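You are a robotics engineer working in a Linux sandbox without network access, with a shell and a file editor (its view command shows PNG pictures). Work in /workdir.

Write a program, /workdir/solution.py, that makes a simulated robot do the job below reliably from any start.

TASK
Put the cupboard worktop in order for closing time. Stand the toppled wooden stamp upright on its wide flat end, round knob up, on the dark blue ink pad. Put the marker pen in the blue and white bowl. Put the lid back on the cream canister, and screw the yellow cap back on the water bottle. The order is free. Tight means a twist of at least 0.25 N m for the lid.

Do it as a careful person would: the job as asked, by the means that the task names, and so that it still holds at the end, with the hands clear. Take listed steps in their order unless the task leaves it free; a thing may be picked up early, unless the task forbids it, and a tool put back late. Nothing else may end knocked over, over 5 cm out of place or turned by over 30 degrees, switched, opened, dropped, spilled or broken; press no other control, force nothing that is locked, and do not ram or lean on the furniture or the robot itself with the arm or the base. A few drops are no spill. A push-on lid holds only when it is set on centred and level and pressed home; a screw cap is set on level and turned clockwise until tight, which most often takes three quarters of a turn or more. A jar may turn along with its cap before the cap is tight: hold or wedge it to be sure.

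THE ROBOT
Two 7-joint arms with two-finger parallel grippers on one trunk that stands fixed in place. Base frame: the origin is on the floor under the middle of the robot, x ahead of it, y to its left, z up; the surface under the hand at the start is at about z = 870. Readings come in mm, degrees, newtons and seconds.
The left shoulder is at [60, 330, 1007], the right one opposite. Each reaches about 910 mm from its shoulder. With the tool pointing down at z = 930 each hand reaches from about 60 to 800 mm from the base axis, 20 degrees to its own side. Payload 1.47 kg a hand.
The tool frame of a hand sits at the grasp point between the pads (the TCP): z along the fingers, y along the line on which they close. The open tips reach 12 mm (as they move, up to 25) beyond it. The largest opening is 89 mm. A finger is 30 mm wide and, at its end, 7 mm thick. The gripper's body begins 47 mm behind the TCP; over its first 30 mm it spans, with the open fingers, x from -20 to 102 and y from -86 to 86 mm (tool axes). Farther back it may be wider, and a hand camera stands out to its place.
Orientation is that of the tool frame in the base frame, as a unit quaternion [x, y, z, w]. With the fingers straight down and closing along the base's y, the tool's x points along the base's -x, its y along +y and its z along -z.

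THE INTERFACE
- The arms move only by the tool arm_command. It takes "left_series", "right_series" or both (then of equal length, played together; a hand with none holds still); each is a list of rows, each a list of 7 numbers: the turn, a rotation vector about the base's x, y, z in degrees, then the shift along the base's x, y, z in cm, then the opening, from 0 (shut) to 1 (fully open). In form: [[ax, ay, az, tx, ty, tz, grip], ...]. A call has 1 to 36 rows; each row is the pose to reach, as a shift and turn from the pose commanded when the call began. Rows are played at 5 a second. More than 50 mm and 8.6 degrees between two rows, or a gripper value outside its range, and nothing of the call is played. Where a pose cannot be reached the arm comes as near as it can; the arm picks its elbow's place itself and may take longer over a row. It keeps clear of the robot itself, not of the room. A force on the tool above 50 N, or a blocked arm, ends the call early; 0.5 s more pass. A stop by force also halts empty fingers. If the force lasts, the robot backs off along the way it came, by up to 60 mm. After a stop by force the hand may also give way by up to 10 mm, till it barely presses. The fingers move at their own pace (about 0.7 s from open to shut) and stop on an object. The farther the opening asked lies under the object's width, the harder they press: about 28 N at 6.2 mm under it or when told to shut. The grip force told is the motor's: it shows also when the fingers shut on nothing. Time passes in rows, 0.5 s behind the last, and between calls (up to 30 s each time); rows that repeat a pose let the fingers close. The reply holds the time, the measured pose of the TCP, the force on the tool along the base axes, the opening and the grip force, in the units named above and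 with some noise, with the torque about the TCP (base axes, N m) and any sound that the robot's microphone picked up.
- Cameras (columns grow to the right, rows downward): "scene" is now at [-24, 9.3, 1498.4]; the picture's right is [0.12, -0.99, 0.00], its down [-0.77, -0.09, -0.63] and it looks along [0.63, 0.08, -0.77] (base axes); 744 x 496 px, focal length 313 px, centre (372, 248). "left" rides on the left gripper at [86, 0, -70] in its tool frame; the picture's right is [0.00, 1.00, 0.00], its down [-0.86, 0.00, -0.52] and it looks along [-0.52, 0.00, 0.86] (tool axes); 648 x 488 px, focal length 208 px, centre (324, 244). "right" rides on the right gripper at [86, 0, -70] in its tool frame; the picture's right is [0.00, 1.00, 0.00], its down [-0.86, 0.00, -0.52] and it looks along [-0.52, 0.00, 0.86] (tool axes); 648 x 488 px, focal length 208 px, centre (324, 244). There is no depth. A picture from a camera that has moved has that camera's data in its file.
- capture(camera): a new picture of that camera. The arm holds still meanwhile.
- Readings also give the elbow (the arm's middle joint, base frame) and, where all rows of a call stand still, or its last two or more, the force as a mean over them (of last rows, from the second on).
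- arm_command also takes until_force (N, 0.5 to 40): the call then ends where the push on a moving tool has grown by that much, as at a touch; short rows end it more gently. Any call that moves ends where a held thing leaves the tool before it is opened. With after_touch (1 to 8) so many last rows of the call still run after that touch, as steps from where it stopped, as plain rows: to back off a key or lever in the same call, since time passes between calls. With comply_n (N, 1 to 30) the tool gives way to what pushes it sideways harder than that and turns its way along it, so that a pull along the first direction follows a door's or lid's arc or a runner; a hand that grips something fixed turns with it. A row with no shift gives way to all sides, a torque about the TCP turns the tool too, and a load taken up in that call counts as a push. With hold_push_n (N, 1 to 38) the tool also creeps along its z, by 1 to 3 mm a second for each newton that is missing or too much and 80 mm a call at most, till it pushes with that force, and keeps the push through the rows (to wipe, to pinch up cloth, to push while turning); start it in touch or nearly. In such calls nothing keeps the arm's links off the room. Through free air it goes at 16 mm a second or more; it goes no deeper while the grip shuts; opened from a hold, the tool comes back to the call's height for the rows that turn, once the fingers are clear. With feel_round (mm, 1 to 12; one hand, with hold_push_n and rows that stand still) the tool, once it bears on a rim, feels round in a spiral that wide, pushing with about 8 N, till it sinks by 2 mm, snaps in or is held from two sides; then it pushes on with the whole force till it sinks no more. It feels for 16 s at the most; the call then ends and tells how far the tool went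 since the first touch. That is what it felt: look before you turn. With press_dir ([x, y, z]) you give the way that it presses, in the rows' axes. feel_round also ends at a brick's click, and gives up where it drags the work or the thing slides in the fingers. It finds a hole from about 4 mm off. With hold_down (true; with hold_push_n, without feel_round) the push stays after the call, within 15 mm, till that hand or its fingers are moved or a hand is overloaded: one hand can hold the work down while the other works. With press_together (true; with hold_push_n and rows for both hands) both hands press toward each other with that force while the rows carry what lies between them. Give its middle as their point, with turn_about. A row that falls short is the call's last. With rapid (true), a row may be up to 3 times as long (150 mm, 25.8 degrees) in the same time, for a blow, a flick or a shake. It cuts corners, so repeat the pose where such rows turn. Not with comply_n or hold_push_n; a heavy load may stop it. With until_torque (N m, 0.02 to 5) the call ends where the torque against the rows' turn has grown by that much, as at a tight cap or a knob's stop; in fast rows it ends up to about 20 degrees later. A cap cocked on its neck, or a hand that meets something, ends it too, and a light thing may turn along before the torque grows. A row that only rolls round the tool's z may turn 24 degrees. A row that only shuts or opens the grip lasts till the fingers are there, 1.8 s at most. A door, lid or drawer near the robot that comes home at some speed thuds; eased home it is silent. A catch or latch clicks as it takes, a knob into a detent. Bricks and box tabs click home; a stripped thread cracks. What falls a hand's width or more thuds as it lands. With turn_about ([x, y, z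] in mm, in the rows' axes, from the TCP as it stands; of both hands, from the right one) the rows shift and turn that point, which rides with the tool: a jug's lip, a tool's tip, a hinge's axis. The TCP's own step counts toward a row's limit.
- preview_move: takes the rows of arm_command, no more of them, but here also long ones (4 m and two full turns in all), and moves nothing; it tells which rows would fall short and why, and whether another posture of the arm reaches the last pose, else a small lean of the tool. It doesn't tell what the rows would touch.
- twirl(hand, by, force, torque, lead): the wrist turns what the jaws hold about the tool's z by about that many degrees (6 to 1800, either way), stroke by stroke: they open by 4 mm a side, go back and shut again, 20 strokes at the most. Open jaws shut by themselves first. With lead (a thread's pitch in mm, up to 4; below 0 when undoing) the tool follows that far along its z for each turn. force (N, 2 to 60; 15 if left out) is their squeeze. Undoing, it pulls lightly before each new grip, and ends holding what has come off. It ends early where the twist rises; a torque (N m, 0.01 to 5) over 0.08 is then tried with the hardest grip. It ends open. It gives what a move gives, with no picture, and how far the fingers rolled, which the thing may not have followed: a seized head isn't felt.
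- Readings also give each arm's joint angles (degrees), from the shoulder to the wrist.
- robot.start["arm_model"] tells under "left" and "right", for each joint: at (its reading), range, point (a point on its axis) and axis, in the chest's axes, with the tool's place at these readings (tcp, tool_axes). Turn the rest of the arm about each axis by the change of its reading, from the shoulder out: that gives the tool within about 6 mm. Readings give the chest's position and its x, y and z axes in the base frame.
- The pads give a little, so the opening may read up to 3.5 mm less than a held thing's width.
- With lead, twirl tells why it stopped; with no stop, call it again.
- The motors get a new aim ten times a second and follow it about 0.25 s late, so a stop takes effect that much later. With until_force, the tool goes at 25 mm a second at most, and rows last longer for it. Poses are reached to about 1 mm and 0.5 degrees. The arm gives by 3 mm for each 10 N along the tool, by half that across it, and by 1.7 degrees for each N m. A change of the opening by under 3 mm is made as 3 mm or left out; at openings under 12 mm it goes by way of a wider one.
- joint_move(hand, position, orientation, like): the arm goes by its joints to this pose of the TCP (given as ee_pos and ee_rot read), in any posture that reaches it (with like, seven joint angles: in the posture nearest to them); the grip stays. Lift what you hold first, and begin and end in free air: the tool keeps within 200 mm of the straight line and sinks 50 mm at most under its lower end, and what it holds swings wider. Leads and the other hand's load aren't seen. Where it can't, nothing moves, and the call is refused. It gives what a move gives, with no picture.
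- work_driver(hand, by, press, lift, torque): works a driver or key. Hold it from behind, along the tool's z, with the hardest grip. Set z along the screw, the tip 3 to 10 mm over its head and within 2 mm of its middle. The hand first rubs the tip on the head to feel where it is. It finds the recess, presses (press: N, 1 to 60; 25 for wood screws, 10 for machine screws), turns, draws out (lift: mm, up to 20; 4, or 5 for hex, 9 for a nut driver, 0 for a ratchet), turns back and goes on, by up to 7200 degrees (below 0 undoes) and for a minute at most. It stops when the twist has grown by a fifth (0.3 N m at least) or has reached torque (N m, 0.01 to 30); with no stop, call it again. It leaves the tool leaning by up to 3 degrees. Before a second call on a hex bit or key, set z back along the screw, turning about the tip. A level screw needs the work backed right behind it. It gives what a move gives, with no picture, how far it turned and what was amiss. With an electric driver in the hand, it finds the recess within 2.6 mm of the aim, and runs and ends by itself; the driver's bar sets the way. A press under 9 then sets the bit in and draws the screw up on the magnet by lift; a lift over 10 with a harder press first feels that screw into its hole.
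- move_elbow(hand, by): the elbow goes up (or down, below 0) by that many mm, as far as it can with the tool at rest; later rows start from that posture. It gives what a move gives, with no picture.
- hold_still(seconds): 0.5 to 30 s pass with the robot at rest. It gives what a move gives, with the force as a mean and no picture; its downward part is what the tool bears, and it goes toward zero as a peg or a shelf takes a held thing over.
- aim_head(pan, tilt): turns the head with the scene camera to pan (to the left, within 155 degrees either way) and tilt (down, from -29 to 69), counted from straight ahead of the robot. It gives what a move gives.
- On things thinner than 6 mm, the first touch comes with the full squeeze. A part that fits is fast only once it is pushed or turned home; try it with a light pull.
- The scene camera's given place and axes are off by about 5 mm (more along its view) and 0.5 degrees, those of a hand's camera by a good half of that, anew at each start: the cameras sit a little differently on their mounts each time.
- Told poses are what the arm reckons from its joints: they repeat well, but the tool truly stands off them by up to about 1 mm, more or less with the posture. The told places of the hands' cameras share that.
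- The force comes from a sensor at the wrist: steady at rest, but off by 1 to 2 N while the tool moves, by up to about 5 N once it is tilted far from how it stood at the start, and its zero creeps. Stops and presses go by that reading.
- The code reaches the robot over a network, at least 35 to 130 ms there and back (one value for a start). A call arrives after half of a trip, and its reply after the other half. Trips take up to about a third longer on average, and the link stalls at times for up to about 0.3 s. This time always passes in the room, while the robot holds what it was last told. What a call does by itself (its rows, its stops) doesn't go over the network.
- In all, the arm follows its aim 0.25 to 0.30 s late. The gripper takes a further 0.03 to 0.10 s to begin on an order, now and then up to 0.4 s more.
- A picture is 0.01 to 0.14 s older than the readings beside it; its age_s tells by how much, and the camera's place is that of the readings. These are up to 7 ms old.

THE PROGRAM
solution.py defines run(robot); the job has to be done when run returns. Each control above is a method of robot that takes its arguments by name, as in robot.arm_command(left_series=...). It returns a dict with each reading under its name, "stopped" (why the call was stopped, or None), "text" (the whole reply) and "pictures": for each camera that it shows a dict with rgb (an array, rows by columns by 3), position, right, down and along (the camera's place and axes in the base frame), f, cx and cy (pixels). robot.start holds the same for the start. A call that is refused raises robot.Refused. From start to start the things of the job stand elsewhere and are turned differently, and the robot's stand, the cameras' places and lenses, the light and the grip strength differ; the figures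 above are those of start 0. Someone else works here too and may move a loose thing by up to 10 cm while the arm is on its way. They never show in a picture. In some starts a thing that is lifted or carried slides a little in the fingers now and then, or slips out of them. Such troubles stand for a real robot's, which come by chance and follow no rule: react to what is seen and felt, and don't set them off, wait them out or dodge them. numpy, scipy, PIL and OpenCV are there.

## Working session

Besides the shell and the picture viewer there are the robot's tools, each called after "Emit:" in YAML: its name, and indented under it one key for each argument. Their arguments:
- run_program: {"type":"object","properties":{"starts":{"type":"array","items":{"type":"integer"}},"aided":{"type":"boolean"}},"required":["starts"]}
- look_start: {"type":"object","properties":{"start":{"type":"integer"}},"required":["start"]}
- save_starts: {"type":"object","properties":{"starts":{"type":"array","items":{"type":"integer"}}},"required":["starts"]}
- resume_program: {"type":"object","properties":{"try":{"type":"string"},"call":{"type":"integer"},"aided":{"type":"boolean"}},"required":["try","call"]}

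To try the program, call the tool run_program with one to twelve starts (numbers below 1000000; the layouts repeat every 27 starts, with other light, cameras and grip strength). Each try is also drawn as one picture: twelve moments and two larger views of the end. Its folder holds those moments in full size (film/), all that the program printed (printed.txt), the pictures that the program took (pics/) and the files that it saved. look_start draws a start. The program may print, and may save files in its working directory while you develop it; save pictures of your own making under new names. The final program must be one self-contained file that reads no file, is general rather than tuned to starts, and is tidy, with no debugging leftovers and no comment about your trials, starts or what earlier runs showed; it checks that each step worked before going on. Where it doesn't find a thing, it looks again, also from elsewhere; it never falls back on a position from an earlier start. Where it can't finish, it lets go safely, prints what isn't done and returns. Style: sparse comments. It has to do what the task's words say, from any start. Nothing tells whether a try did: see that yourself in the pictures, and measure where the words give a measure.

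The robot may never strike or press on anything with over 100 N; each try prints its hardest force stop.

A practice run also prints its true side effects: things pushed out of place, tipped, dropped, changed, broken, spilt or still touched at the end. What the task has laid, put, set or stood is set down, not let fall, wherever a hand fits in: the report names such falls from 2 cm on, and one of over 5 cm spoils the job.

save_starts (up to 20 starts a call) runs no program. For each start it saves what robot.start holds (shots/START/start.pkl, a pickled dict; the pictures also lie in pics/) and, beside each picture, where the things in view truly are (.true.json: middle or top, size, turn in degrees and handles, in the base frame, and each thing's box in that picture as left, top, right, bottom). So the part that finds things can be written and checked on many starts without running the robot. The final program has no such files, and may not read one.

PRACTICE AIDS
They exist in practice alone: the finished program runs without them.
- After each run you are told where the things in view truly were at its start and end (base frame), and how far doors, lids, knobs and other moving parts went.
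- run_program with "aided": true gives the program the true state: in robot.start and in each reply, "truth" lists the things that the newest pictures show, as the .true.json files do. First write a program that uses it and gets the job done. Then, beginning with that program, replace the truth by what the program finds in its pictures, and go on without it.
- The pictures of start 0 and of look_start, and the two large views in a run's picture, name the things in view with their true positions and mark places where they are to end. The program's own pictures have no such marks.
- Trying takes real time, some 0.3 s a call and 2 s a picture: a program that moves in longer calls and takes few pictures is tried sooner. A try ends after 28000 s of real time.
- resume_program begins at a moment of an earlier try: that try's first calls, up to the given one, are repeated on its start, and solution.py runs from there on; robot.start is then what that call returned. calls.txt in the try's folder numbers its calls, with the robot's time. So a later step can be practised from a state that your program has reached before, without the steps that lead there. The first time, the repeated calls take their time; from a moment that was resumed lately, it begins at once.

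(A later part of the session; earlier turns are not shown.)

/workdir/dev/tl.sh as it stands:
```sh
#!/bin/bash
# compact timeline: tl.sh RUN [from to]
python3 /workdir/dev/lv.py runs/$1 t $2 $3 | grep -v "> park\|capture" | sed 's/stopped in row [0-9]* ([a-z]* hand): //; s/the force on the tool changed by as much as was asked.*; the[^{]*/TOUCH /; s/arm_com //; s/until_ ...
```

```bash
cd /workdir && cat src/60_jobs.py; ls dev; cat dev/log.py
```

```text
# ---------------------------------------------------------------- the jobs

class Tidier(Worker):
    def approach(self, hand, name, make_task, choose=None):
        """Goes to the start of a route aimed at a thing, watching for changes; returns the route as seen from there."""
        for _ in range(5):
            task = make_task()
            way = choose() if choose else self.plan(hand, task)
            if way is None:
                raise Trouble(f"no free way to the {name}")
            if not self.set_out(way, task.opening):
                self.park(hand)
                continue
            views = [self.past_loads(self.look(camera)) for camera in (hand, "scene")]
            if self.refresh(views):
                continue
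            planned = self.at[name]
            self.move(hand, way.lead[-1], 24)
            view = self.look(hand, name)
            if hand in self.loads:
                self.measure_load(hand, view)
            self.locate(name, [self.past_loads(view)])
            task = make_task()
            route = task.route(way.key)
            gap, reach = extremes(self.arms[hand], self.room(hand), task, [route])
            if gap[0] > 0 and reach[0] < 647 and not differs(name, planned, self.at[name], 12):
                return route
        raise Trouble(f"the hand could not be set over the {name}")

    def confirm(self, hand, name, tolerance):
        """Makes sure that a thing has not moved while the hand came down to it."""
        expected = self.at[name]
        self.locate(name, [self.past_loads(self.look(hand, name))], 0.26)
        if apart(expected.p, self.at[name].p) > tolerance:
            raise Trouble(f"the {name} has moved")

    def close_on(self, hand, name, route, width):
        (before, grasp), opening = route[:2], self.grips[hand]
        self.move(hand, before, 15)
        self.move(hand, grasp.shifted((before.p - grasp.p) * 0.45), 15)
        blocked = self.move(hand, grasp, 4, feel=4) and np.linalg.norm(self.tool(hand).p - grasp.p) > 4
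        if not blocked:
            self.settle(hand, grasp)
            self.spread(hand, 0)
        if blocked or abs(self.opening(hand) - width) > max(4, width / 8):
            self.spread(hand, opening)
            self.move(hand, before, 10)
            raise Trouble(f"the fingers did not get round the {name}")
        tool = self.tool(hand)
        self.loads[hand] = Load(name, tool.inverse() @ self.at[name], self.opening(hand), tool)

    def let_go(self, hand, slack):
        self.at[self.loads[hand].name] = self.held(hand)
        self.spread(hand, min(self.loads.pop(hand).width + slack, SPAN))

    def best_pick(self, hand, name, grasping, placing):
        """A plan to take a thing in such a way that it can then be put in its place."""
        task, best = grasping(self.at), None
        for _ in range(8):
            pick = self.plan(hand, task)
            if pick is None or (best and pick.cost > best.cost - 20):
                break
            load = Load(name, task.route(pick.key)[-1].inverse() @ self.at[name], task.width)
            place = plan(hand, self.arms[hand], self.room(hand, [name]), placing(self.at, load), pick.final, load.width)
            if place:
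                best = cheapest([best, pick._replace(cost=pick.cost + place.cost)])
            task = without(task, pick.key)
        return best

    def take(self, name, graspings, placing, hands=HANDS):
        picks = [(self.best_pick(hand, name, grasping, placing), grasping) for hand in hands for grasping in graspings]
        pick, grasping = min(picks, key=lambda item: item[0].cost if item[0] else np.inf)
        if pick is None:
            raise Trouble(f"neither hand can bring the {name} to its place")
        hand, ready = pick.hand, [pick]
        route = self.approach(hand, name, lambda: grasping(self.at),
                              lambda: ready.pop() if ready else self.best_pick(hand, name, grasping, placing))
        self.close_on(hand, name, route, grasping(self.at).width)
        del self.at[name]
        self.move(hand, self.tool(hand).shifted(EZ * 35), 10)
        self.measure_load(hand, self.look(hand))
        return hand

    def bring(self, hand, placing, target):
        return self.approach(hand, target, lambda: placing(self.at, self.loads[hand]))

    def bottle_shifts(self, hand):
        """Shifts that leave room to turn the cap with this hand, the least first."""
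        bottle, room = self.at["bottle"], Room(self.at)
        turns = np.array([pointing_down(yaw) for yaw in ROUND])
        for draw, swerve in [(0, 0), *product((35, 70, 110, 160, 210, 260, 310), (0, -15, 15, -35, 35, -70, 70))]:
            shift = draw * heading(bearing(self.arms[hand].points[0] - bottle.p) + swerve)
            path = np.linspace(bottle.p, bottle.p + shift, 12)
            lifts = [lift for lift in (4, 22, 66) if room.gap(path + EZ * (lift + 40), 43, ["bottle"]).min() > 0
                     and room.gap(path[:, None] + lathe([(BOTTLE_R, lift)], 12), 2, ["bottle"]).min() > 0]
            landing = room.gap(path[-1] + lathe([(BOTTLE_R, 5), (0, 5)], 12), 8, ["bottle"]).min()
            sweep = hand_gap(room, Task([], None, 46, 46, ("bottle",)), np.tile(path[-1] + EZ * 230, (24, 1)), turns)
            if sweep.min() > 0 and not draw:
                yield shift
            elif sweep.min() > 0 and lifts and landing > 0 and WORKTOP[0] + 70 < path[-1, 0] and abs(path[-1, 1]) < 330:
                yield shift + EZ * lifts[0]

    def choose_capping(self):
        """Which hand caps, from where the other holds the bottle, how it shifts it, and whether it goes first."""
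        options, cap = [], Load("cap", Pose(EZ * 27, DOWN), 2 * CAP_R)
        trials = [(np.linalg.norm(s[:2]) / 3 + s[2] / 2 + 20 * s.any(), hand, s)
                  for hand in HANDS for s in self.bottle_shifts(hand)]
        for effort, hand, shift in sorted(trials, key=lambda trial: trial[0]):
            if options and min(option[0] for option in options) < 60 + effort:
                break
            for way in np.arange(0, 141, 20) * SIDE[hand]:
                hold = self.plan(OTHER[hand], holding_bottle(self.at, way, shift))
                if hold is None:
                    continue
                arm, room = self.arms[hand], self.room(hand, other=hold.final)
                room.things["bottle"] = self.at["bottle"].shifted(shift * [1, 1, 0])
                top = plan(hand, arm, room, capping(room.things, cap))
                first = top and plan(hand, arm, room, taking_cap(self.at), self.joints(hand))
                pick = first or (top and self.plan(hand, taking_cap(self.at)))
                if pick:
                    cost = hold.cost + top.cost + pick.cost + effort + (0 if first else 45)
                    options.append((cost, hand, way, shift, bool(first)))
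        if not options:
            raise Trouble("the hands cannot get at the bottle together")
        return min(options, key=lambda option: option[0])[1:]

    def shift_bottle(self, hand, shift):
        if np.linalg.norm(shift[:2]) > 5:
            start = self.tool(hand)
            up, across, down = (start.shifted(step) for step in hop(shift))
            self.move(hand, up, 6)
            self.move(hand, across, 8)
            self.move(hand, down.shifted(-EZ * 3), 3, feel=3)
            self.note("bottle", self.at["bottle"].shifted(shift * [1, 1, 0]))

    def hold_bottle(self, hand, way, shift):
        route = self.approach(hand, "bottle", lambda: holding_bottle(self.at, way, shift))
        self.move(hand, route[0], 15)
        if self.move(hand, route[1], 5, feel=4):
            raise Trouble("the fingers met something over the bottle")
        self.confirm(hand, "bottle", 6)
        self.close_on(hand, "bottle", route[1:], BOTTLE_WAIST)
        self.bottle_lift = shift[2]
        self.shift_bottle(hand, shift)

    def release_bottle(self, hand):
        self.shift_bottle(hand, at_height(self.loads[hand].source.p - self.tool(hand).p, self.bottle_lift))
        self.let_go(hand, SPAN)
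        self.at["bottle"] = self.at["bottle"].upright(TOP)
        self.move(hand, backed(self.tool(hand), 10).shifted(EZ * 130), 12)

    def lower(self, hand, over, under):
        """Lowers the load till it touches, and returns the height of its foot over the worktop."""
        if not self.move(hand, over, 5, feel=5):
            self.settle(hand, over)
            if not self.move(hand, under, 2, feel=4):
                raise Trouble(f"nothing was felt under the {self.loads[hand].name}")
        return self.height(hand)

    def height(self, hand):
        return self.held(hand).p[2] - TOP

    def twirl(self, hand, **arguments):
        reply = self.call("twirl", hand=hand, **arguments)
        self.aims[hand] = self.tool(hand)
        return reply["stopped"] or "", reply.get("fingers rolled", 0.0)

    def screw_cap(self, hand):
        if self.lower(hand, *self.bring(hand, capping, "bottle")[1:]) > BOTTLE_H - 3.5:
            self.stand(hand, 10, hold_push_n=8, feel_round=4)
            self.stand(hand, 5, hold_push_n=2)
        if not CAP_SEAT - 2 < self.height(hand) < BOTTLE_H - 3.5:
            raise Trouble("the cap does not go over the neck")
        load = self.loads.pop(hand)
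        stopped, rolled = self.twirl(hand, by=900, force=15, torque=0.35, lead=3)
        print("cap", stopped, rolled)
        # A cap that is cocked on the thread jams long before it is down.
        if "torque asked for" in stopped and rolled > 150:
            self.at["cap"] = self.at["bottle"].shifted(EZ * CAP_SEAT)
            self.placed.add("cap")
        else:
            self.twirl(hand, by=-900, force=25, lead=-3)
            self.spread(hand, 0)
            if self.opening(hand) > load.width - 4:
                self.loads[hand] = load
        if hand not in self.loads:
            self.spread(hand, 46)
            self.lift(hand, 35)
        if "cap" not in self.placed:
            raise Trouble("the cap did not screw down tight")

    def cap_bottle(self):
        hand, way, shift, hold_first = self.choose_capping()
        holder = OTHER[hand]
        if hold_first:
            self.hold_bottle(holder, way, shift)
        self.take("cap", [taking_cap], capping, [hand])
        if not hold_first:
            self.park(hand)
            self.hold_bottle(holder, way, shift)
        self.screw_cap(hand)
        self.park(hand)
        self.release_bottle(holder)

    def press_lid(self, hand):
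        """Presses on the knob with shut fingers, and returns the lid's height under the push."""
        reach = LID_H + tip_depth(0)
        touch = Pose(self.at["lid"].p + EZ * reach, pointing_down(bearing(-self.tool(hand).R[:, 0])))
        self.spread(hand, 0)
        self.move(hand, touch.shifted(EZ * 14), 10)
        if not self.move(hand, touch.shifted(-EZ * 8), 2, feel=4):
            raise Trouble("the lid's knob was not felt")
        self.stand(hand, 12, hold_push_n=22)
        height = self.tool(hand).p[2] - reach - TOP
        self.move(hand, touch.shifted(EZ * 40), 8)
        return height

    def lid_canister(self):
        hand = self.take("lid", [taking_lid], lidding)
        self.sounds = ""
        if self.lower(hand, *self.bring(hand, lidding, "canister")[1:]) > LID_SEAT + 8:
            self.stand(hand, 10, hold_push_n=10, feel_round=6)
            self.stand(hand, 5, hold_push_n=2)
        if self.height(hand) > LID_SEAT + 8:
            raise Trouble("the lid does not go over the rim")
        self.let_go(hand, 20)
        self.at["lid"] = self.at["lid"].upright(TOP + LID_SEAT)
        self.move(hand, self.tool(hand).shifted(EZ * 55), 12)
        self.locate("lid", [self.look(hand, "lid")])
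        if apart(self.at["lid"].p, self.at["canister"].p) > 8:
            raise Trouble("the lid is not on the canister")
        height = self.press_lid(hand)
        print("lid", round(height, 1), self.sounds.split())
        if self.sounds.rfind("snap") <= self.sounds.rfind("pop") and height > LID_SEAT + 1.5:
            raise Trouble("the lid did not snap home")
        self.placed.add("lid")

    def put_pen_away(self):
        hand = self.take("pen", [taking_pen], dropping_off_pen)
        over, release, away = self.bring(hand, dropping_off_pen, "bowl")
        self.move(hand, over, 15)
        if self.move(hand, release, 3, feel=3) and self.tool(hand).p[2] > release.p[2] + 12:
            raise Trouble("the pen met something over the bowl")
        self.confirm(hand, "bowl", 14)
        self.let_go(hand, 17)
        self.move(hand, away, 10)
        view = self.look(hand)
        hollow = lattice(np.arange(-64, 65, 2), np.arange(-64, 65, 2), [BOWL_H - 8])
        hollow = view.pixels(self.at["bowl"](hollow[np.hypot(*hollow.T[:2]) < 64]))
        black = 4 * np.sum(sample(view.layers["dark"] * view.free, hollow) > 0.8)
        print("pen", black)
        if black < 80:
            del self.at["pen"]
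            raise Trouble("the pen is not in the bowl")
        self.placed.add("pen")

    def stamp_stands(self):
        foot = self.at["pad"].inverse() @ self.at["stamp"]
        print("stamp", foot.p, foot.lean)
        return foot.lean < 12 and np.hypot(*foot.p[:2]) < 18

    def stand_stamp(self):
        if not self.stamp_stands():
            hand = self.take("stamp", [taking_knob, taking_foot], standing_stamp)
            over, release, _ = self.bring(hand, standing_stamp, "pad")
            self.move(hand, over, 15)
            if self.lower(hand, release.shifted(EZ * 10), release.shifted(-EZ * 22)) > PAD_H + 14:
                raise Trouble("the stamp met something over the pad")
            self.let_go(hand, 17)
            self.at["stamp"] = self.at["stamp"].upright(TOP + PAD_H)
            self.move(hand, backed(self.tool(hand), 60), 8)
            view = self.look(hand, "stamp")
            self.locate("stamp", [view])
            self.locate("pad", [view.hiding([self.at["stamp"](o.points) for o in KINDS["stamp"].outlines])], 0.26)
            if not self.stamp_stands():
                raise Trouble("the stamp does not stand on the pad")
        self.placed.add("stamp")

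    def put_back(self, hand):
        load = self.loads[hand]
        route = self.go(hand, putting_back(load))
        if route is None:
            raise Trouble(f"there is no place to set the {load.name} down")
        self.move(hand, route[1], 10)
        self.move(hand, route[1].shifted(-EZ * 30), 2, feel=4)
        self.let_go(hand, 17)
        self.move(hand, backed(self.tool(hand), 60), 10)

    def recover(self):
        """Frees both hands, sets down what is still held and takes stock anew."""
        for hand in sorted(HANDS, key=lambda h: abs(self.tool(h).R[2, 2]), reverse=True):
            if hand in self.loads and self.loads[hand].name == "bottle":
                self.release_bottle(hand)
            elif hand in self.loads and hand not in self.parked:
                self.lift(hand, 40)
            self.park(hand)
        for hand in list(self.loads):
            self.refresh([self.past_loads(view) for view in self.overview()])
            self.put_back(hand)
        self.take_stock()

    def attempt(self, step):
        try:
            step()
        except Trouble as trouble:
            print(f"Trouble: {trouble}.")
            self.setbacks += 1
            return False
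        return True

    def tidy(self):
        jobs = {"cap": self.cap_bottle, "lid": self.lid_canister, "pen": self.put_pen_away, "stamp": self.stand_stamp}
        well = self.attempt(self.get_ready)
        for name in [name for repeats in (2, 2, 1) for name in jobs for _ in range(repeats)]:
            if not well and not any(self.attempt(self.recover) for _ in range(3)):
                return
            well = True
            if name not in self.placed and name in self.at and HOMES[name] in self.at:
                well = self.attempt(jobs[name]) and self.attempt(lambda: self.refresh(self.overview()))
        if not well:
            self.attempt(self.recover)


def run(robot):
    tidier = Tidier(robot)
    tidier.tidy()
    for name, home in HOMES.items():
        if name not in tidier.placed:
            print(f"Not done: the {name} is not on or in the {home}.")
ba.py
base.py
build.sh
cs.py
cu.py
e1.py
e2.py
e3.py
ed.py
ehead.py
fg.py
geo.py
kin.py
lay.py
log.py
lv.py
mkcases.py
mont.py
mv.py
ortho.py
pp.sh
pt.py
pv.py
rc.py
rect.py
rg.py
ring.py
rs.py
sl.py
st.py
summ.py
sv.py
tl.sh
vl.py
vt.py
x1.py
x2.py
x3.py
x4.py


# ---- development logging (not part of the final program)
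import pickle as _pk, traceback as _tb, time as _tm
_real_run = run
_LOG = []
def _ev(kind, **kw): _LOG.append(dict(kind=kind, **kw))
def _plain(x):
    if isinstance(x, Pose): return ("pose", x.p.copy(), x.R.copy())
    if isinstance(x, Load): return ("load", x.name, _plain(x.grasp), x.width)
    if isinstance(x, dict): return {k: _plain(v) for k, v in x.items()}
    if isinstance(x, np.ndarray): return x.copy()
    return x
def _wrap(cls, name):
    inner = getattr(cls, name)
    def outer(self, *a, **k):
        _ev("in", fn=name, args=[x for x in a if isinstance(x, (str, int, float))])
        try:
            return inner(self, *a, **k)
        except Trouble as t:
            _ev("trouble", fn=name, text=str(t)); raise
        finally:
            _ev("out", fn=name, args=[x for x in a if isinstance(x, (str, int, float))], at=_plain(self.at), loads=_plain(self.loads), mounts=_plain(self.mounts))
    setattr(cls, name, outer)
for _n in ("survey", "refresh", "locate", "measure_load", "get_ready", "close_on", "park", "approach", "take", "cap_bottle", "lid_canister", "put_pen_away", "stand_stamp", "recover", "choose_capping", "put_back", "take_stock", "screw_cap", "confirm"):
    if hasattr(Tidier, _n): _wrap(Tidier, _n)
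_call = Worker.call
def _logged(self, control, **a):
    r = _call(self, control, **a)
    rec = {k: v for k, v in r.items() if k != "pictures"}
    pics = {c: {**p, "rgb": cv2.imencode(".png", p["rgb"])[1]} for c, p in (r.get("pictures") or {}).items()}
    _ev("call", control=control, args={k: (v[-1], len(v)) if k.endswith("series") else v for k, v in a.items()}, reply=rec, pics=pics,
        state={k: v for k, v in self.state.items() if k.startswith(("left", "right"))}, cpu=_tm.process_time(),
        at=_plain(self.at), loads=_plain(self.loads), mounts=_plain(self.mounts))
    return r
Worker.call = _logged
def run(robot):
    _ev("start", state={k: v for k, v in robot.start.items()})
    try:
        _real_run(robot)
    except Exception:
        print(_tb.format_exc()[-1500:])
    finally:
        _pk.dump(_LOG, open("log.pkl", "wb"))
```

```bash
cd /workdir && dev/tl.sh 021_start12 | tail -150; ls runs/021_start12 runs/021_start12/film
```

```text
 58 t 162.4 r [634.7 263.1 982.2] F[-2.9 -1.0 -3.8] op88.7   
 59 t 165.5 r [625.4 258.0 1112.6] F[-2.5 -0.6 -4.0] op88.7   
 60 t 167.3 r [625.8 258.0 1270.5] F[-2.6 -0.7 -3.4] op88.7   
 61 t 172.0 r [418.9 -419.6 1270.3] F[0.6 0.8 -1.1] op88.7   
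   > lid_canister
   > take lid
   > approach right lid
 65 t 175.7 r [442.7 -187.8 1270.9] F[0.5 0.9 -0.3] op45.9   
 68 t 179.9 r [621.1 -122.2 988.0] F[0.0 0.8 -0.1] op45.9   
      located lid [ 620.9 -122.8  892. ] err [0.9 0.2 0. ]
   > close_on right lid 20.5
 70 t 181.2 r [620.7 -123.3 988.1] F[0.0 0.9 -0.1] op45.9   
 71 t 182.7 r [620.7 -123.4 952.2] F[0.4 1.0 -0.1] op45.9   
 72 t 185.2 r [620.9 -123.1 922.9] F[0.6 1.0 0.0] op45.9 uf=4  
 73 t 186.7 r [620.9 -123.1 923.1] F[0.5 1.2 0.0] op20.4   
 74 t 188.4 r [620.2 -123.4 958.4] F[0.4 1.2 -0.9] op20.4   
      load [-0.5 -0.  53.2] [166.2 -68.9   0.4] lid [ 619.9 -123.   927.2] err [-0.1 -0.   0.2] lean 0.4 1
   > approach right canister
 76 t 191.1 r [601.2 -129.7 1100.4] F[0.2 0.9 -0.5] op20.4   
 77 t 194.0 r [339.6 -72.5 1099.9] F[0.4 1.1 -0.5] op20.4   
      load [-0.3  0.2 53.3] [165.8 -68.7   0.1] lid [ 339.4  -72.3 1068.6] err [ 0.4 -0.3  0.6] lean 0.5 1
      located canister [ 382.3 -113.9  937.5] err [0.3 0.1 0.5]
 81 t 198.3 r [382.1 -114.4 1069.9] F[0.3 1.3 -0.6] op20.4 uf=5  
 82 t 202.2 r [382.4 -114.4 1045.2] F[-1.2 0.4 1.3] op20.4 uf=4 TOUCH 
 83 t 203.5 r [382.4 -114.2 1045.0] F[0.4 0.9 0.1] op40.1   
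 84 t 205.4 r [382.2 -114.3 1100.1] F[0.1 0.9 -0.1] op40.1   
      located lid [ 382.3 -113.5 1014. ] err [0.3 0.5 0. ]
 86 t 207.1 r [382.2 -114.3 1100.1] F[0.1 0.9 0.0] op0.0   
 87 t 208.6 r [382.1 -113.0 1074.4] F[0.2 1.1 -0.2] op0.0   
 88 t 211.4 r [382.2 -113.2 1059.4] F[0.5 0.9 0.1] op0.0 uf=4 TOUCH {'heard': 'snap'}
 89 t 214.6 r [383.4 -112.3 1058.7] F[-4.9 -1.5 22.5] op0.0 hold_push_n=22  
 90 t 216.7 r [381.5 -114.4 1086.0] F[0.3 1.1 -0.2] op0.0   
 91 t 217.9 r [381.9 -114.3 1100.3] F[0.4 1.2 -0.3] op0.0   
 92 t 219.9 r [381.4 -113.6 1270.8] F[0.1 1.0 -0.1] op0.0   
 93 t 222.4 r [419.8 -420.0 1271.0] F[0.4 0.6 -0.7] op88.7   
   > put_pen_away
   > take pen
   > approach left pen
 97 t 232.1 [cpu 6] l [328.2 97.3 1271.1] F[-0.1 0.3 -0.1] op35.7   
100 t 236.3 l [442.0 -0.9 965.7] F[-0.2 0.1 -0.2] op35.7   
      located pen [405.9  -7.8 879. ] err [ 0.9 -0.8  0. ]
   > close_on left pen 17
102 t 237.7 l [442.0 -0.6 965.9] F[-0.2 0.0 -0.1] op35.7   
103 t 239.2 l [431.7 -2.5 929.8] F[-0.3 0.4 -0.2] op35.7   
104 t 241.7 l [424.4 -3.4 900.3] F[-0.2 0.2 0.3] op35.7 uf=4  
105 t 243.0 l [424.4 -3.4 900.4] F[-0.2 0.3 0.4] op16.7   
106 t 244.7 l [424.1 -3.3 935.6] F[-0.4 0.2 -0.5] op16.7   
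      load [-13.4   0.2  25.9] [  -0.6 -156.7   -0.1] pen [404.9  -7.5 914. ] err [-0.1 -1.5  9. ] lean 8.3 17
   > approach left bowl
108 t 247.2 l [424.4 -2.8 1014.1] F[-0.5 -0.2 -0.4] op16.7   
109 t 251.3 l [738.9 80.6 1013.5] F[-0.1 -0.1 -0.3] op16.7   
      load [-14.1   0.2  25.9] [  -0.5 -155.5   -0.1] pen [753.4  66.3 992.2] err [ 1.4 -0.7 11.2] lean 9.4 20
      located bowl [752.7  62.8 904. ] err [ 0.7 -1.2  0. ]
113 t 253.0 l [735.4 79.5 1012.6] F[-0.2 -0.1 -0.4] op16.7   
114 t 257.7 l [735.3 80.2 960.0] F[0.1 -0.5 0.8] op16.7 uf=3 TOUCH 
   > confirm left bowl 14
      located bowl [754.7  60.4 904. ] err [ 1.7 -2.6  0. ]
116 t 259.2 l [735.3 80.3 959.9] F[-0.2 -0.3 -0.1] op34.0   
117 t 261.3 l [726.9 88.6 1008.8] F[-0.3 0.1 -0.1] op33.7   
119 t 263.8 l [595.8 136.9 1214.6] F[-0.1 0.0 -0.2] op33.7   
120 t 266.3 joint_m l [419.4 420.5 1270.4] F[-0.4 0.5 0.2] op33.7   
121 t 267.6 l [419.6 420.3 1270.4] F[-0.6 0.6 0.0] op88.4   
   > stand_stamp
   > take stamp
   > approach right stamp
125 t 281.3 [cpu 9] joint_m r [337.5 189.5 1215.6] F[-0.5 0.8 -0.6] op88.7   
126 t 282.4 r [337.4 189.5 1215.6] F[-0.3 0.8 -0.7] op76.8   
129 t 286.1 r [403.9 313.1 965.2] F[-0.3 0.8 -0.8] op76.8   
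      located stamp [417.7 314.4 886. ] err [-1.3 -0.6  0. ]
   > close_on right stamp 62
131 t 287.4 r [401.8 311.5 965.6] F[-0.1 0.7 -0.7] op76.8   
132 t 288.9 r [418.0 314.3 931.9] F[-0.4 0.6 -0.8] op76.8   
133 t 291.4 r [431.0 316.9 905.0] F[-0.3 0.6 -0.8] op76.8 uf=4  
134 t 293.3 r [430.8 316.9 905.1] F[-0.3 0.5 -0.8] op61.9   
135 t 295.0 r [430.1 317.2 940.0] F[-0.2 0.3 -1.0] op61.9   
      load [-14.4  -0.   28.7] [-88.4  88.1 -54.5] stamp [416.9 314.8 920.9] err [-2.1 -1.2  0.9] lean 89.6 89
   > approach right pad
137 t 297.0 r [420.4 300.1 1008.4] F[0.0 0.9 -1.2] op61.9   
138 t 299.9 r [490.9 180.5 1010.2] F[1.0 0.5 -1.8] op0.0  the held thing left the tool; the commanded pose is now th 
      TROUBLE approach the stamp slipped out of the fingers
      TROUBLE stand_stamp the stamp slipped out of the fingers
   > recover
139 t 302.1 r [439.1 119.1 1215.1] F[1.1 0.6 -1.9] op0.0   
140 t 306.0 joint_m r [419.5 -420.3 1270.1] F[0.6 1.0 -0.5] op0.0   
141 t 307.5 r [419.9 -420.3 1269.7] F[0.9 0.8 -0.9] op88.7   
   > take_stock
145 t 310.5 l [417.2 133.2 1270.6] F[0.1 -0.5 -0.6] op88.4   
146 t 311.8 l [435.2 124.5 1225.0] F[0.1 -0.5 -0.4] op88.4   
148 t 313.3 l [416.8 134.9 1269.9] F[0.1 -0.7 -0.3] op88.4   
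149 t 315.6 l [419.9 420.5 1269.9] F[-0.5 0.2 -0.3] op88.4   
150 t 320.1 r [434.7 -175.9 1269.7] F[0.5 0.8 -0.5] op88.7   
151 t 321.4 r [434.7 -176.4 1224.8] F[0.6 1.0 -0.4] op88.7   
153 t 322.9 r [435.2 -176.7 1270.0] F[0.2 1.0 -0.1] op88.7   
154 t 327.2 r [419.6 -419.8 1269.9] F[0.9 0.8 -1.0] op88.7   
   > stand_stamp
   > take stamp
      TROUBLE take neither hand can bring the stamp to its place
      TROUBLE stand_stamp neither hand can bring the stamp to its place
   > recover
   > take_stock
158 t 336.4 l [434.7 175.4 1270.3] F[-0.2 -0.6 -0.3] op88.4   
159 t 337.7 l [434.6 176.5 1225.0] F[-0.1 -0.6 -0.1] op88.4   
161 t 339.2 l [435.3 177.5 1270.1] F[0.0 -0.5 -0.2] op88.4   
162 t 343.9 l [420.3 420.0 1269.7] F[-0.3 0.5 0.0] op88.4   
163 t 346.4 r [414.5 -138.3 1269.9] F[0.3 1.1 0.1] op88.7   
164 t 347.9 r [450.0 -120.2 1224.6] F[0.4 0.9 -0.4] op88.7   
166 t 349.4 r [414.7 -139.0 1270.3] F[0.3 1.3 -0.1] op88.7   
167 t 351.7 r [419.7 -420.5 1270.1] F[0.6 0.9 -0.9] op88.7   
   > stand_stamp
   > take stamp
      TROUBLE take neither hand can bring the stamp to its place
      TROUBLE stand_stamp neither hand can bring the stamp to its place
   > recover
   > take_stock
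171 t 357.9 l [420.0 146.1 1269.0] F[0.1 -0.2 -0.2] op88.4   
172 t 359.4 l [465.3 124.1 1224.5] F[0.1 -0.6 -0.4] op88.4   
174 t 360.9 l [420.4 148.2 1270.7] F[-0.2 -0.5 0.0] op88.4   
175 t 363.2 l [419.8 420.1 1269.9] F[-0.5 0.1 0.0] op88.4   
176 t 365.8 r [420.2 -147.0 1270.3] F[0.0 0.7 0.0] op88.7   
177 t 367.5 r [464.8 -124.6 1225.1] F[0.1 0.9 -0.3] op88.7   
179 t 369.0 r [419.9 -147.0 1270.3] F[0.3 0.8 0.0] op88.7   
180 t 371.3 r [420.4 -420.2 1269.9] F[1.0 0.8 -1.2] op88.7   
   > stand_stamp
   > take stamp
      TROUBLE take neither hand can bring the stamp to its place
      TROUBLE stand_stamp neither hand can bring the stamp to its place
   > recover
   > take_stock
184 t 377.9 l [414.6 139.1 1270.0] F[-0.2 -0.4 -0.5] op88.4   
185 t 379.4 l [449.8 120.6 1224.8] F[0.3 -0.5 -0.3] op88.4   
187 t 380.9 l [413.9 139.5 1270.3] F[-0.1 -0.7 -0.4] op88.4   
188 t 383.3 l [419.7 419.7 1270.3] F[-0.9 0.4 0.1] op88.4   
189 t 387.1 joint_m r [449.7 -179.9 1224.3] F[0.2 0.9 0.0] op88.7   
190 t 388.0 r [449.7 -179.7 1224.7] F[0.1 0.9 -0.2] op88.7   
192 t 392.1 joint_m r [419.6 -419.9 1270.0] F[0.4 0.5 -0.9] op88.7   
193 t 393.0 r [419.8 -419.7 1269.9] F[0.4 0.5 -1.0] op88.7   
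   > stand_stamp
   > take stamp
      TROUBLE take neither hand can bring the stamp to its place
      TROUBLE stand_stamp neither hand can bring the stamp to its place
   > recover
   > take_stock
197 t 401.7 l [435.2 175.6 1269.8] F[-0.3 -0.5 -0.3] op88.4   
198 t 403.0 l [434.7 176.4 1225.3] F[0.0 -0.5 -0.1] op88.4   
200 t 404.5 l [434.3 176.5 1270.1] F[-0.1 -0.6 -0.6] op88.4   
201 t 409.6 l [419.9 420.0 1270.2] F[-0.4 0.0 -0.4] op88.4   
202 t 412.1 r [417.7 -133.7 1270.3] F[-0.1 0.8 -0.4] op88.7   
203 t 413.4 r [435.3 -124.4 1224.8] F[0.3 0.8 -0.4] op88.7   
205 t 414.9 r [418.1 -134.2 1269.7] F[0.0 0.8 -0.5] op88.7   
206 t 417.2 r [419.5 -419.9 1269.5] F[0.9 0.9 -1.4] op88.7   
runs/021_start12:
calls.txt
film
film.png
log.pkl
pics
printed.txt
solution.py

runs/021_start12/film:
00_0s.png
01_24s.png
02_59s.png
03_83s.png
04_100s.png
05_161s.png
06_187s.png
07_223s.png
08_266s.png
09_300s.png
10_349s.png
11_417s.png
```

View /workdir/runs/021_start12/film.png

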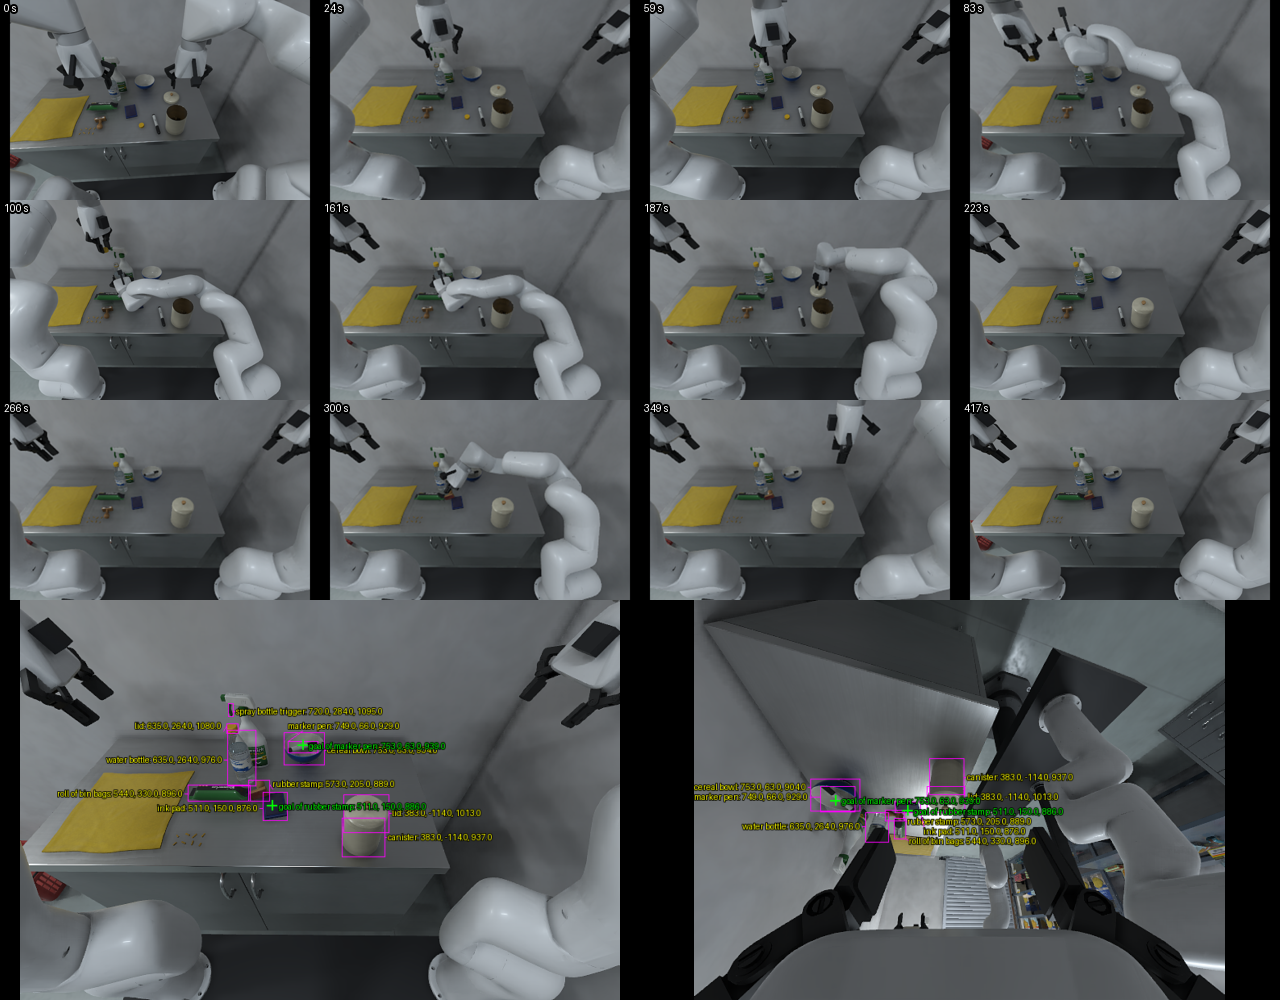

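```bash
cd /workdir && cat dev/rs.py dev/lv.py dev/pt.py; cat runs/021_start12/printed.txt | tail -40
```

```text
import sys; sys.path.insert(0,'/workdir/dev')
from lv import *
def restore(L,n=None):
    calls=[e for e in L if e['kind']=='call']; e=calls[-1 if n is None else n-1]
    w=worker(L); w.state.update(e['state']); w.calibrated=set(HANDS); w.mounts=e['mounts']
    w.at={k:P(v) for k,v in e['at'].items()}; w.loads={h:Load(l[1],P(l[2]),l[3],None) for h,l in e['loads'].items()}
    w.aims={h:w.tool(h) for h in HANDS}; w.wall=max(740,w.at['bowl'].p[0]+75)
    return w,e
if __name__=='__main__':
  for run in ('runs/015_start0','runs/015_start8'):
    L=load(run); w,e=restore(L); h=list(w.loads)[0]
    task=parking(h)._replace(load=carried(*w.loads[h][:2])); way=w.plan(h,task); q=w.joints(h)
    print(q,way.posture,way.cost,way.lead[0].p,way.lead[1].p)
    path=q+np.linspace(0,1,16)[:,None]*(way.posture-q); tcp,R=w.arms[h].chain(path)[:2]
    print(np.linalg.norm(tcp-np.linspace(tcp[0],tcp[-1],16),axis=1).max(),tcp[:,2].min(),np.degrees(np.arccos(-R[:,2,2])))
    n,e,nxt=captures(L)[-1]; w,e=restore(L,n); v,w=getview(L,e,None,w); v=w.past_loads(v)
    p,qq=fit({'bowl':w.at['bowl']},[v],(30,30,0,0,0,0)); print(p['bowl'].p,qq,score('bowl',p['bowl'],[v]),[support([c],p['bowl'].p[None],np.eye(3)[None],[v]) for c in KINDS['bowl'].cues])
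  L=load('runs/015_start2'); V=[]
  for n,e,nxt in captures(L)[:5]:
    w,_=restore(L,20); V.append(getview(L,e,None,w)[0])
  w,_=restore(L,20)
  for k,p in w.at.items(): print(k,np.round(score(k,p,V),2),support(KINDS[k].cues,p.p[None],p.R[None],V).T*100)
"""lv.py RUN [t|e|p idx...]  timeline / errors / pictures"""
from vt import *
def load(run):
    if not run.startswith('runs'): run=glob.glob(f'/workdir/runs/{int(run):03d}_*')[0]
    return pickle.load(open(run+'/log.pkl','rb'))
def P(x): return Pose(x[1],x[2])
def captures(L):
    out=[]; n=0
    for i,e in enumerate(L):
        if e['kind']=='call':
            n+=1
            if e['pics']:
                nxt=next((x for x in L[i+1:] if x['kind']=='call' and not x['pics']),None) or [x for x in L if 'at' in x][-1]
                out.append((n,e,nxt))
    return out
def worker(L):
    class Rb: start=L[0]['state']
    return Tidier(Rb)
def getview(L,e,mounts=None,w=None):
    w=w or worker(L); w.state.update(e['state']); cam,pic=next(iter(e['pics'].items())); pic={**pic,'rgb':cv2.imdecode(pic['rgb'],1)}
    if mounts is not None: w.mounts=mounts
    v=w.view(cam,pic); v.rgb=pic['rgb']; return v,w
def truth(tr):
    out={}
    for t in tr or []:
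        n=t['name']
        if n=='lid': n='cap' if t['size'][0]<50 else 'lid'
        else: n={v:k for k,v in NM.items()}.get(n,n)
        out[n]=t
    return out
MID={'cap':6.6,'bottle':106.5,'canister':67.5,'lid':22,'pad':6.5,'bowl':34,'pen':0,'stamp':39,'spray':135,'roll':26}
def timeline(L,lo=0,hi=9999):
    n=0; T={}; cpu=0
    for e in L:
        if e['kind']=='call':
            n+=1; r=e['reply']; a=e['args']; T.update(truth(r.get('truth'))); dc=e['cpu']-cpu; cpu=e['cpu']; s=e['state']
            if not lo<=n<=hi: continue
            h=a.get('hand') or ('left' if 'left_series' in a else 'right' if 'right_series' in a else None)
            o=f"{n:3d} t{r.get('time',0):6.1f} "+(f'[cpu {dc:.0f}] ' if dc>1.5 else '')+e['control'][:7]+' '+a.get('camera','')
            if h:
                s=e['state']; o+=f"{h[0]} {s[h+'_ee_pos']} F{s[h+'_force']} op{s[h+'_opening']} "+' '.join(f'{k}={v}' for k,v in a.items() if k in('until_force','hold_push_n','feel_round','until_torque','by'))
            extra={k:v for k,v in r.items() if k not in('truth','text','time','taken') and not k.startswith(('left','right','chest','head','stopped'))}
            print(o,(r.get('stopped') or '')[:90],extra or '')
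        elif lo<=n<=hi:
            if e['kind']=='trouble': print('      TROUBLE',e['fn'],e['text'])
            elif e['kind']=='in' and e['fn'] not in('locate','measure_load','refresh','survey'): print('   >',e['fn'],*e['args'])
            elif e['kind']=='out':
                def err(name,pose):
                    c=pose(EZ*MID[name]); return f"{name} {c}"+(f" err {c-np.array(T[name]['centre'])}" if name in T else '')
                if e['fn']=='locate' and e['args'][0] in e['at']: print('      located',err(e['args'][0],P(e['at'][e['args'][0]])))
                if e['fn']=='measure_load' and e['args'][0] in e['loads']:
                    h=e['args'][0]; l=e['loads'][h]; g=P(l[2]); tool=Pose(np.array(s[h+'_ee_pos']),Rotation.from_quat(s[h+'_ee_rot']).as_matrix())
                    print('      load',g.p,Rotation.from_matrix(g.R).as_rotvec(degrees=True),err(l[1],tool@g),'lean %.1f'%(tool@g).lean,T.get(l[1],{}).get('tilt',''))
                if e['fn']=='get_ready':
                    for k,v in e['at'].items(): print('      ',err(k,P(v)))
                    print('      ',{k:np.round(v,2).tolist() for k,v in e['mounts'].items()})
def pictures(L,ix,scale=0.7,cols=3,plain=False):
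    ims=[];tags=[]
    for n,e,nxt in captures(L):
        if n in ix or not ix:
            v,w=getview(L,e,nxt['mounts']); poses={k:P(x) for k,x in nxt['at'].items()}
            for h,l in nxt['loads'].items():
                if l[1]!='bottle': poses[l[1]]=w.tool(h)@P(l[2])
            ims.append(v.rgb if plain else overlay(v,poses)); tags.append(f'{n} {v.camera}')
    mont(ims,min(cols,len(ims)),'/tmp/m.png',scale,tags)
if __name__=='__main__':
    L=load(sys.argv[1]); mode=sys.argv[2]; ix=[int(a) for a in sys.argv[3:]]
    if mode=='t': timeline(L,*ix)
    else: pictures(L,ix,1.0 if 0<len(ix)<=4 else 0.7,2 if 0<len(ix)<=4 else 3,mode=='r')
from vt import *
import os
def world(s,seed=0,moved=None):
    f=f'/tmp/w{s}.pkl'
    st=pickle.load(open(f'/workdir/shots/{s}/start.pkl','rb')); T=things(s); at={}
    names=[n for n in KINDS if n in NM]
    if os.path.exists(f): miss=pickle.load(open(f,'rb'))
    else:
        V=[mkview(c,p,st) for c,p in st['pictures'].items()]
        T2={}
        for k in (s+27,s-27):
            if 0<=k<40: T2=things(k)
        tr=T.get('spray bottle trigger')
        miss={n:(np.array([tr['centre'][0],tr['centre'][1]-36,TOP]),spin(EZ*-90)) if n=='spray' and tr else tuple(search(n,V,(190,880,-520,460),TOP,Room({}))[0]) for n in names if NM[n] not in T}; pickle.dump(miss,open(f,'wb'))
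    for n in names:
        if n in miss: at[n]=Pose(*miss[n]); continue
        t=T[NM[n]]; R=spin(EZ*t['yaw']); c=np.array(t['centre'])
        if n=='stamp':
            u=np.array(t['handles'][0])-c; R=spin(EZ*(bearing(u)+90))@spin(EX*90); at[n]=Pose(c-R[:,2]*39+EZ*(2 if c[2]>890 else 0),R)
        else: at[n]=Pose(at_height(c,879 if n=='pen' else TOP),R)
    class Rb: start=st
    wall=max(740,at['bowl'].p[0]+75,at['spray'].p[0]+40,at['lid'].p[0]+56)
    if seed:
        rng=np.random.default_rng(seed*100+s)
        at={n:Pose(p.p+rng.normal(0,1.2,3)*[1,1,0],spin(EZ*rng.normal(0,2))@p.R) for n,p in at.items()}
        for _ in range(200 if moved else 0):
            n=rng.choice(moved); p=at[n]; q=p.shifted(heading(rng.uniform(0,360))*rng.uniform(40,100))
            pts=np.vstack([q(lathe([(x[1],x[2]+3)],12) if x[0]=='post' else lattice(*zip(x[1],x[2])) if x[0]=='box' else lathe([(75,60),(40,10)],12)) for x in KINDS[n].solids]+[q.p[None]])
            front=at['cap'].p[0]-50
            if Room({k:v for k,v in at.items() if k!=n},wall).gap(pts,8).min()>0 and pts[:,0].min()>min(front,p.p[0]-20) and -450<q.p[1]<340: at[n]=q; print('  moved',n,(q.p-p.p).astype(int)[:2],end=' '); break
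    w=Tidier(Rb); w.at=at; w.wall=wall
    for h in HANDS: w.state[h+'_joint angles']=w.plan(h,parking(h)).final
    return w
def fmt(p): return '-' if p is None else f"{p.hand[0]} {p.cost:.0f} {p.key}".replace(', ',',')
if __name__=='__main__':
  what=sys.argv[1]
  for s in [int(a) for a in sys.argv[2:]] or range(27):
    w=world(s,int(os.environ.get('SEED',0)),os.environ.get('MV') and os.environ['MV'].split(',')); t0=time.time(); out=[]
    if what=='cap':
        try: out=[str(w.choose_capping())]
        except Trouble as t: out=[str(t)]
    else:
        if what!='lid': w.at['lid']=w.at['canister'].shifted(EZ*LID_SEAT)
        w.at['cap']=w.at['bottle'].shifted(EZ*CAP_SEAT)
        if what=='stamp': del w.at['pen']
        gs,pl={'lid':([taking_lid],lidding),'pen':([taking_pen],dropping_off_pen),'stamp':([taking_knob,taking_foot],standing_stamp)}[what]
        out=[g.__name__[7:]+' '+' / '.join(fmt(w.best_pick(h,what,g,pl)) for h in HANDS) for g in gs]
    print(s,' | '.join(out),'%.0fs'%(time.time()-t0),flush=True)
cap the twist at the wrist rose to the torque asked for 256.0
lid 120.4 ['snap']
pen 252
stamp [-14.02984823 180.8272473   16.        ] 89.99999999999999
Trouble: the stamp slipped out of the fingers.
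stamp [33.91911913 44.17667285 16.        ] 89.99999999999999
Trouble: neither hand can bring the stamp to its place.
stamp [34.32662019 46.22467765 16.        ] 89.99999999999999
Trouble: neither hand can bring the stamp to its place.
stamp [33.68383539 45.14831533 16.        ] 89.99999999999999
Trouble: neither hand can bring the stamp to its place.
stamp [34.34348838 42.53233925 16.        ] 89.99999999999999
Trouble: neither hand can bring the stamp to its place.
Not done: the stamp is not on or in the pad.
```

```bash
cd /workdir && ls runs | wc -l; grep -c "" /dev/null; for r in runs/*; do if grep -q -i "slip" $r/printed.txt 2>/dev/null; then echo $r $(grep -i slip $r/printed.txt | head -3); fi; done; echo; for r in runs/01[5-9]* runs/02*; do echo $r: $(grep Trouble $r/printed.txt | cut -c10-70 | sort | uniq -c | tr '\n' ';'); done
```

```text
43
0
runs/015_start3 Trouble: the stamp slipped out of the fingers.
runs/020_start11 Trouble: the cap slipped out of the fingers. Trouble: the pen slipped out of the fingers. Trouble: the cap slipped out of the fingers.
runs/020_start13 Trouble: the stamp slipped out of the fingers.
runs/021_start12 Trouble: the stamp slipped out of the fingers.

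runs/015_start0: 3 joint_move was refused: it found no way there; nothing moved.; 1 the bowl is not where it was.;
runs/015_start2: 4 no free way for the left arm.;
runs/015_start3: 1 no free way for the left arm.; 1 the fingers met something on their way to the stamp.; 1 the fingers missed the pen.; 1 the lid did not snap home.; 2 the pad is not where it was.; 1 the stamp is not where it was.; 1 the stamp slipped out of the fingers.;
runs/015_start8: 3 joint_move was refused: it found no way there; nothing moved.; 1 the bowl is not where it was.;
runs/016_start0:
runs/017_start0:
runs/018_start0:
runs/019_start0:
runs/019_start2: 1 the stamp is not where it was.;
runs/019_start3: 1 the fingers met something on their way to the pen.; 1 the pad is not where it was.; 2 the right arm has no free way back.; 4 the stamp is not where it was.;
runs/019_start8: 1 neither hand can bring the stamp to its place.; 2 no free way to the pad.; 1 the pad is not where it was.; 1 the stamp does not sit in the fingers as it should.;
runs/020_start1: 2 neither hand can bring the stamp to its place.; 2 the cap did not screw down tight.; 3 the hand could not be set over the bottle.; 1 the pad is not where it was.; 2 the right arm has no free way back.; 1 the stamp met something over the pad.;
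runs/020_start11: 5 neither hand can bring the stamp to its place.; 4 the bottle is not where it was.; 2 the cap slipped out of the fingers.; 1 the pen slipped out of the fingers.;
runs/020_start12: 1 no free way to the bottle.; 4 the hands cannot get at the bottle together.;
runs/020_start13: 2 the cap did not screw down tight.; 3 the hand could not be set over the bottle.; 4 the stamp is not where it was.; 1 the stamp met something over the pad.; 1 the stamp slipped out of the fingers.;
runs/020_start14: 1 the bottle is not where it was.; 1 the right arm has no free way back.; 2 the right hand fell short of its goal.;
runs/020_start24:
runs/020_start26: 2 neither hand can bring the stamp to its place.;
runs/020_start8:
runs/021_start1:
runs/021_start11: 2 the bottle is not where it was.;
runs/021_start12: 4 neither hand can bring the stamp to its place.; 1 the stamp slipped out of the fingers.;
runs/021_start13: 2 nothing was felt under the lid.;
runs/021_start14:
runs/021_start4:
runs/021_start6: 2 the bottle is not where it was.;
runs/021_start7:
```

```bash
cd /workdir && dev/tl.sh 021_start11 | grep -n -B14 -A3 "TROUBLE locate" | cut -c1-170 | head -90
```

```text
45- 34 t  77.0 l [348.6 -16.2 961.9] F[0.3 0.0 0.0] op53.9   
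46-      located cap [349.4 -16.1 876.6] err [-0.6  0.9  0.6]
47-   > close_on left cap 31.2
48- 36 t  78.1 l [349.8 -16.0 961.9] F[-0.1 0.2 -0.2] op53.9   
49- 37 t  79.5 l [349.5 -16.0 926.1] F[0.1 -0.1 -0.3] op53.9   
50- 38 t  81.9 l [349.0 -15.8 897.2] F[0.3 -0.2 0.0] op53.9 uf=4  
51- 39 t  83.2 l [349.1 -15.8 897.4] F[0.2 -0.1 -0.2] op31.3   
52- 40 t  84.8 l [348.8 -15.8 932.4] F[-0.1 -0.1 -0.2] op31.3   
53-      load [ 0.9 -0.2 27.6] [-155.8   89.8    0.2] cap [349.3 -16.6 911.4] err [-0.7  0.4 -0.6] lean 0.0 0
54-   > screw_cap left
55-   > approach left bottle
56- 42 t  87.5 l [348.5 -16.7 1152.8] F[0.1 -0.1 -0.3] op31.3   
57- 43 t  89.5 l [497.0 -4.7 1152.7] F[0.0 0.0 -0.2] op30.7   
58-      load [ 1.1 -0.2 27.8] [-155.8   89.8    0.2] cap [ 497.7   -5.6 1131.5] err [-0.3  0.4 -0.5] lean 0.0 0
59:      TROUBLE locate the bottle is not where it was
60-      located bottle [510.4 -26.5 976.5] err [-0.6  0.5  0.5]
61-      TROUBLE approach the bottle is not where it was
62-      TROUBLE screw_cap the bottle is not where it was
--
109- 94 t 182.0 l [349.3 -16.7 961.8] F[0.0 0.1 -0.4] op54.5   
110-      located cap [350.2 -15.8 876.6] err [0.2 1.2 0.6]
111-   > close_on left cap 31.2
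112- 96 t 183.1 l [350.2 -15.7 961.9] F[-0.3 0.1 0.1] op54.5   
113- 97 t 184.4 l [350.2 -16.0 925.9] F[-0.1 -0.1 0.0] op54.5   
114- 98 t 186.8 l [349.9 -16.0 897.1] F[0.0 -0.3 -0.1] op54.5 uf=4  
115- 99 t 188.2 l [349.9 -16.0 897.2] F[-0.1 0.0 0.1] op31.6   
116-100 t 189.7 l [349.9 -16.0 932.8] F[-0.2 -0.1 -0.4] op31.6   
117-      load [ 0.2 -0.3 27.3] [166.3 -68.9   0. ] cap [350.3 -15.9 912.1] err [0.3 0.1 0.1] lean 0.0 0
118-   > screw_cap left
119-   > approach left bottle
120-102 t 192.5 l [349.5 -16.5 1152.1] F[-0.2 -0.2 -0.1] op31.6   
121-103 t 194.4 l [492.1 -8.7 1152.3] F[-0.4 0.1 -0.2] op31.6   
122-      load [ 0.3 -0.1 27.4] [-166.3   68.9    0. ] cap [ 492.4   -8.8 1131.5] err [ 0.4  0.2 -0.5] lean 0.1 0
123:      TROUBLE locate the bottle is not where it was
124-      located bottle [510.3 -26.  976.5] err [-0.7  1.   0.5]
125-      TROUBLE approach the bottle is not where it was
126-      TROUBLE screw_cap the bottle is not where it was
```

```bash
cd /workdir && dev/tl.sh 021_start6 | grep -n -B14 -A3 "TROUBLE locate" | cut -c1-170 | head -90
```

```text
48- 36 t  77.5 l [419.9 -49.4 961.9] F[-0.1 -0.2 0.1] op54.0   
49- 37 t  78.9 l [419.5 -49.1 926.1] F[-0.2 -0.5 -0.1] op54.0   
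50- 38 t  81.2 l [420.1 -49.1 896.7] F[0.0 -0.5 -0.2] op54.0 uf=4  
51- 39 t  82.2 l [418.8 -50.3 897.1] F[0.2 -0.2 0.0] op54.0   
52- 40 t  83.2 l [419.7 -49.3 897.9] F[0.5 -0.2 -0.3] op54.0   
53- 41 t  84.2 l [419.9 -49.2 896.8] F[0.2 -0.1 -0.2] op54.0   
54- 42 t  85.5 l [419.9 -49.2 896.8] F[0.2 -0.2 -0.2] op31.2   
55- 43 t  87.1 l [419.4 -49.2 930.8] F[-0.1 -0.4 -0.2] op31.2   
56-      load [ 0.3  0.5 27. ] [156.  -89.8   0. ] cap [419.1 -49.7 910.4] err [-0.9  0.3 -0.6] lean 0.0 0
57-   > screw_cap left
58-   > approach left bottle
59- 45 t  89.8 l [419.8 -49.1 1151.6] F[0.0 -0.7 -0.3] op31.2   
60- 46 t  91.5 l [528.5 -11.9 1151.6] F[0.3 -0.4 0.0] op31.2   
61-      load [ 0.4  0.3 27.1] [156.  -89.8  -0. ] cap [ 528.5  -12.5 1131.1] err [-0.5  0.5  0.1] lean 0.2 0
62:      TROUBLE locate the bottle is not where it was
63-      located bottle [545.7 -30.3 976.5] err [-0.3 -0.3  0.5]
64-      TROUBLE approach the bottle is not where it was
65-      TROUBLE screw_cap the bottle is not where it was
--
113- 98 t 180.8 l [419.4 -50.2 961.5] F[0.0 -0.2 0.2] op53.6   
114-      located cap [419.3 -49.9 876.6] err [-0.7  0.1  0.6]
115-   > close_on left cap 31.2
116-100 t 181.9 l [419.4 -50.2 961.7] F[0.1 -0.2 -0.1] op53.6   
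117-101 t 183.3 l [419.7 -49.8 926.2] F[0.0 -0.4 -0.3] op53.6   
118-102 t 185.7 l [419.0 -49.5 896.9] F[0.1 -0.4 -0.3] op53.6 uf=4  
119-103 t 187.0 l [419.0 -49.5 897.1] F[0.3 -0.5 0.1] op31.2   
120-104 t 188.6 l [418.9 -49.3 932.6] F[-0.3 -0.3 -0.5] op31.2   
121-      load [ 0.3  0.2 27.3] [-155.6  -90.3   -0. ] cap [419.2 -49.1 911.9] err [ 0.2 -0.1 -0.1] lean 0.2 0
122-   > screw_cap left
123-   > approach left bottle
124-106 t 191.3 l [418.8 -49.1 1152.0] F[0.1 -0.6 -0.8] op31.2   
125-107 t 195.1 l [528.2 -11.5 1152.0] F[0.1 -0.4 -0.5] op31.2   
126-      load [ 0.   0.2 27.3] [-155.6  -90.3   -0. ] cap [ 528.1  -11.7 1131.3] err [0.1 0.3 0.3] lean 0.1 0
127:      TROUBLE locate the bottle is not where it was
128-      located bottle [545.3 -29.7 976.5] err [0.3 0.3 0.5]
129-      TROUBLE approach the bottle is not where it was
130-      TROUBLE screw_cap the bottle is not where it was
```

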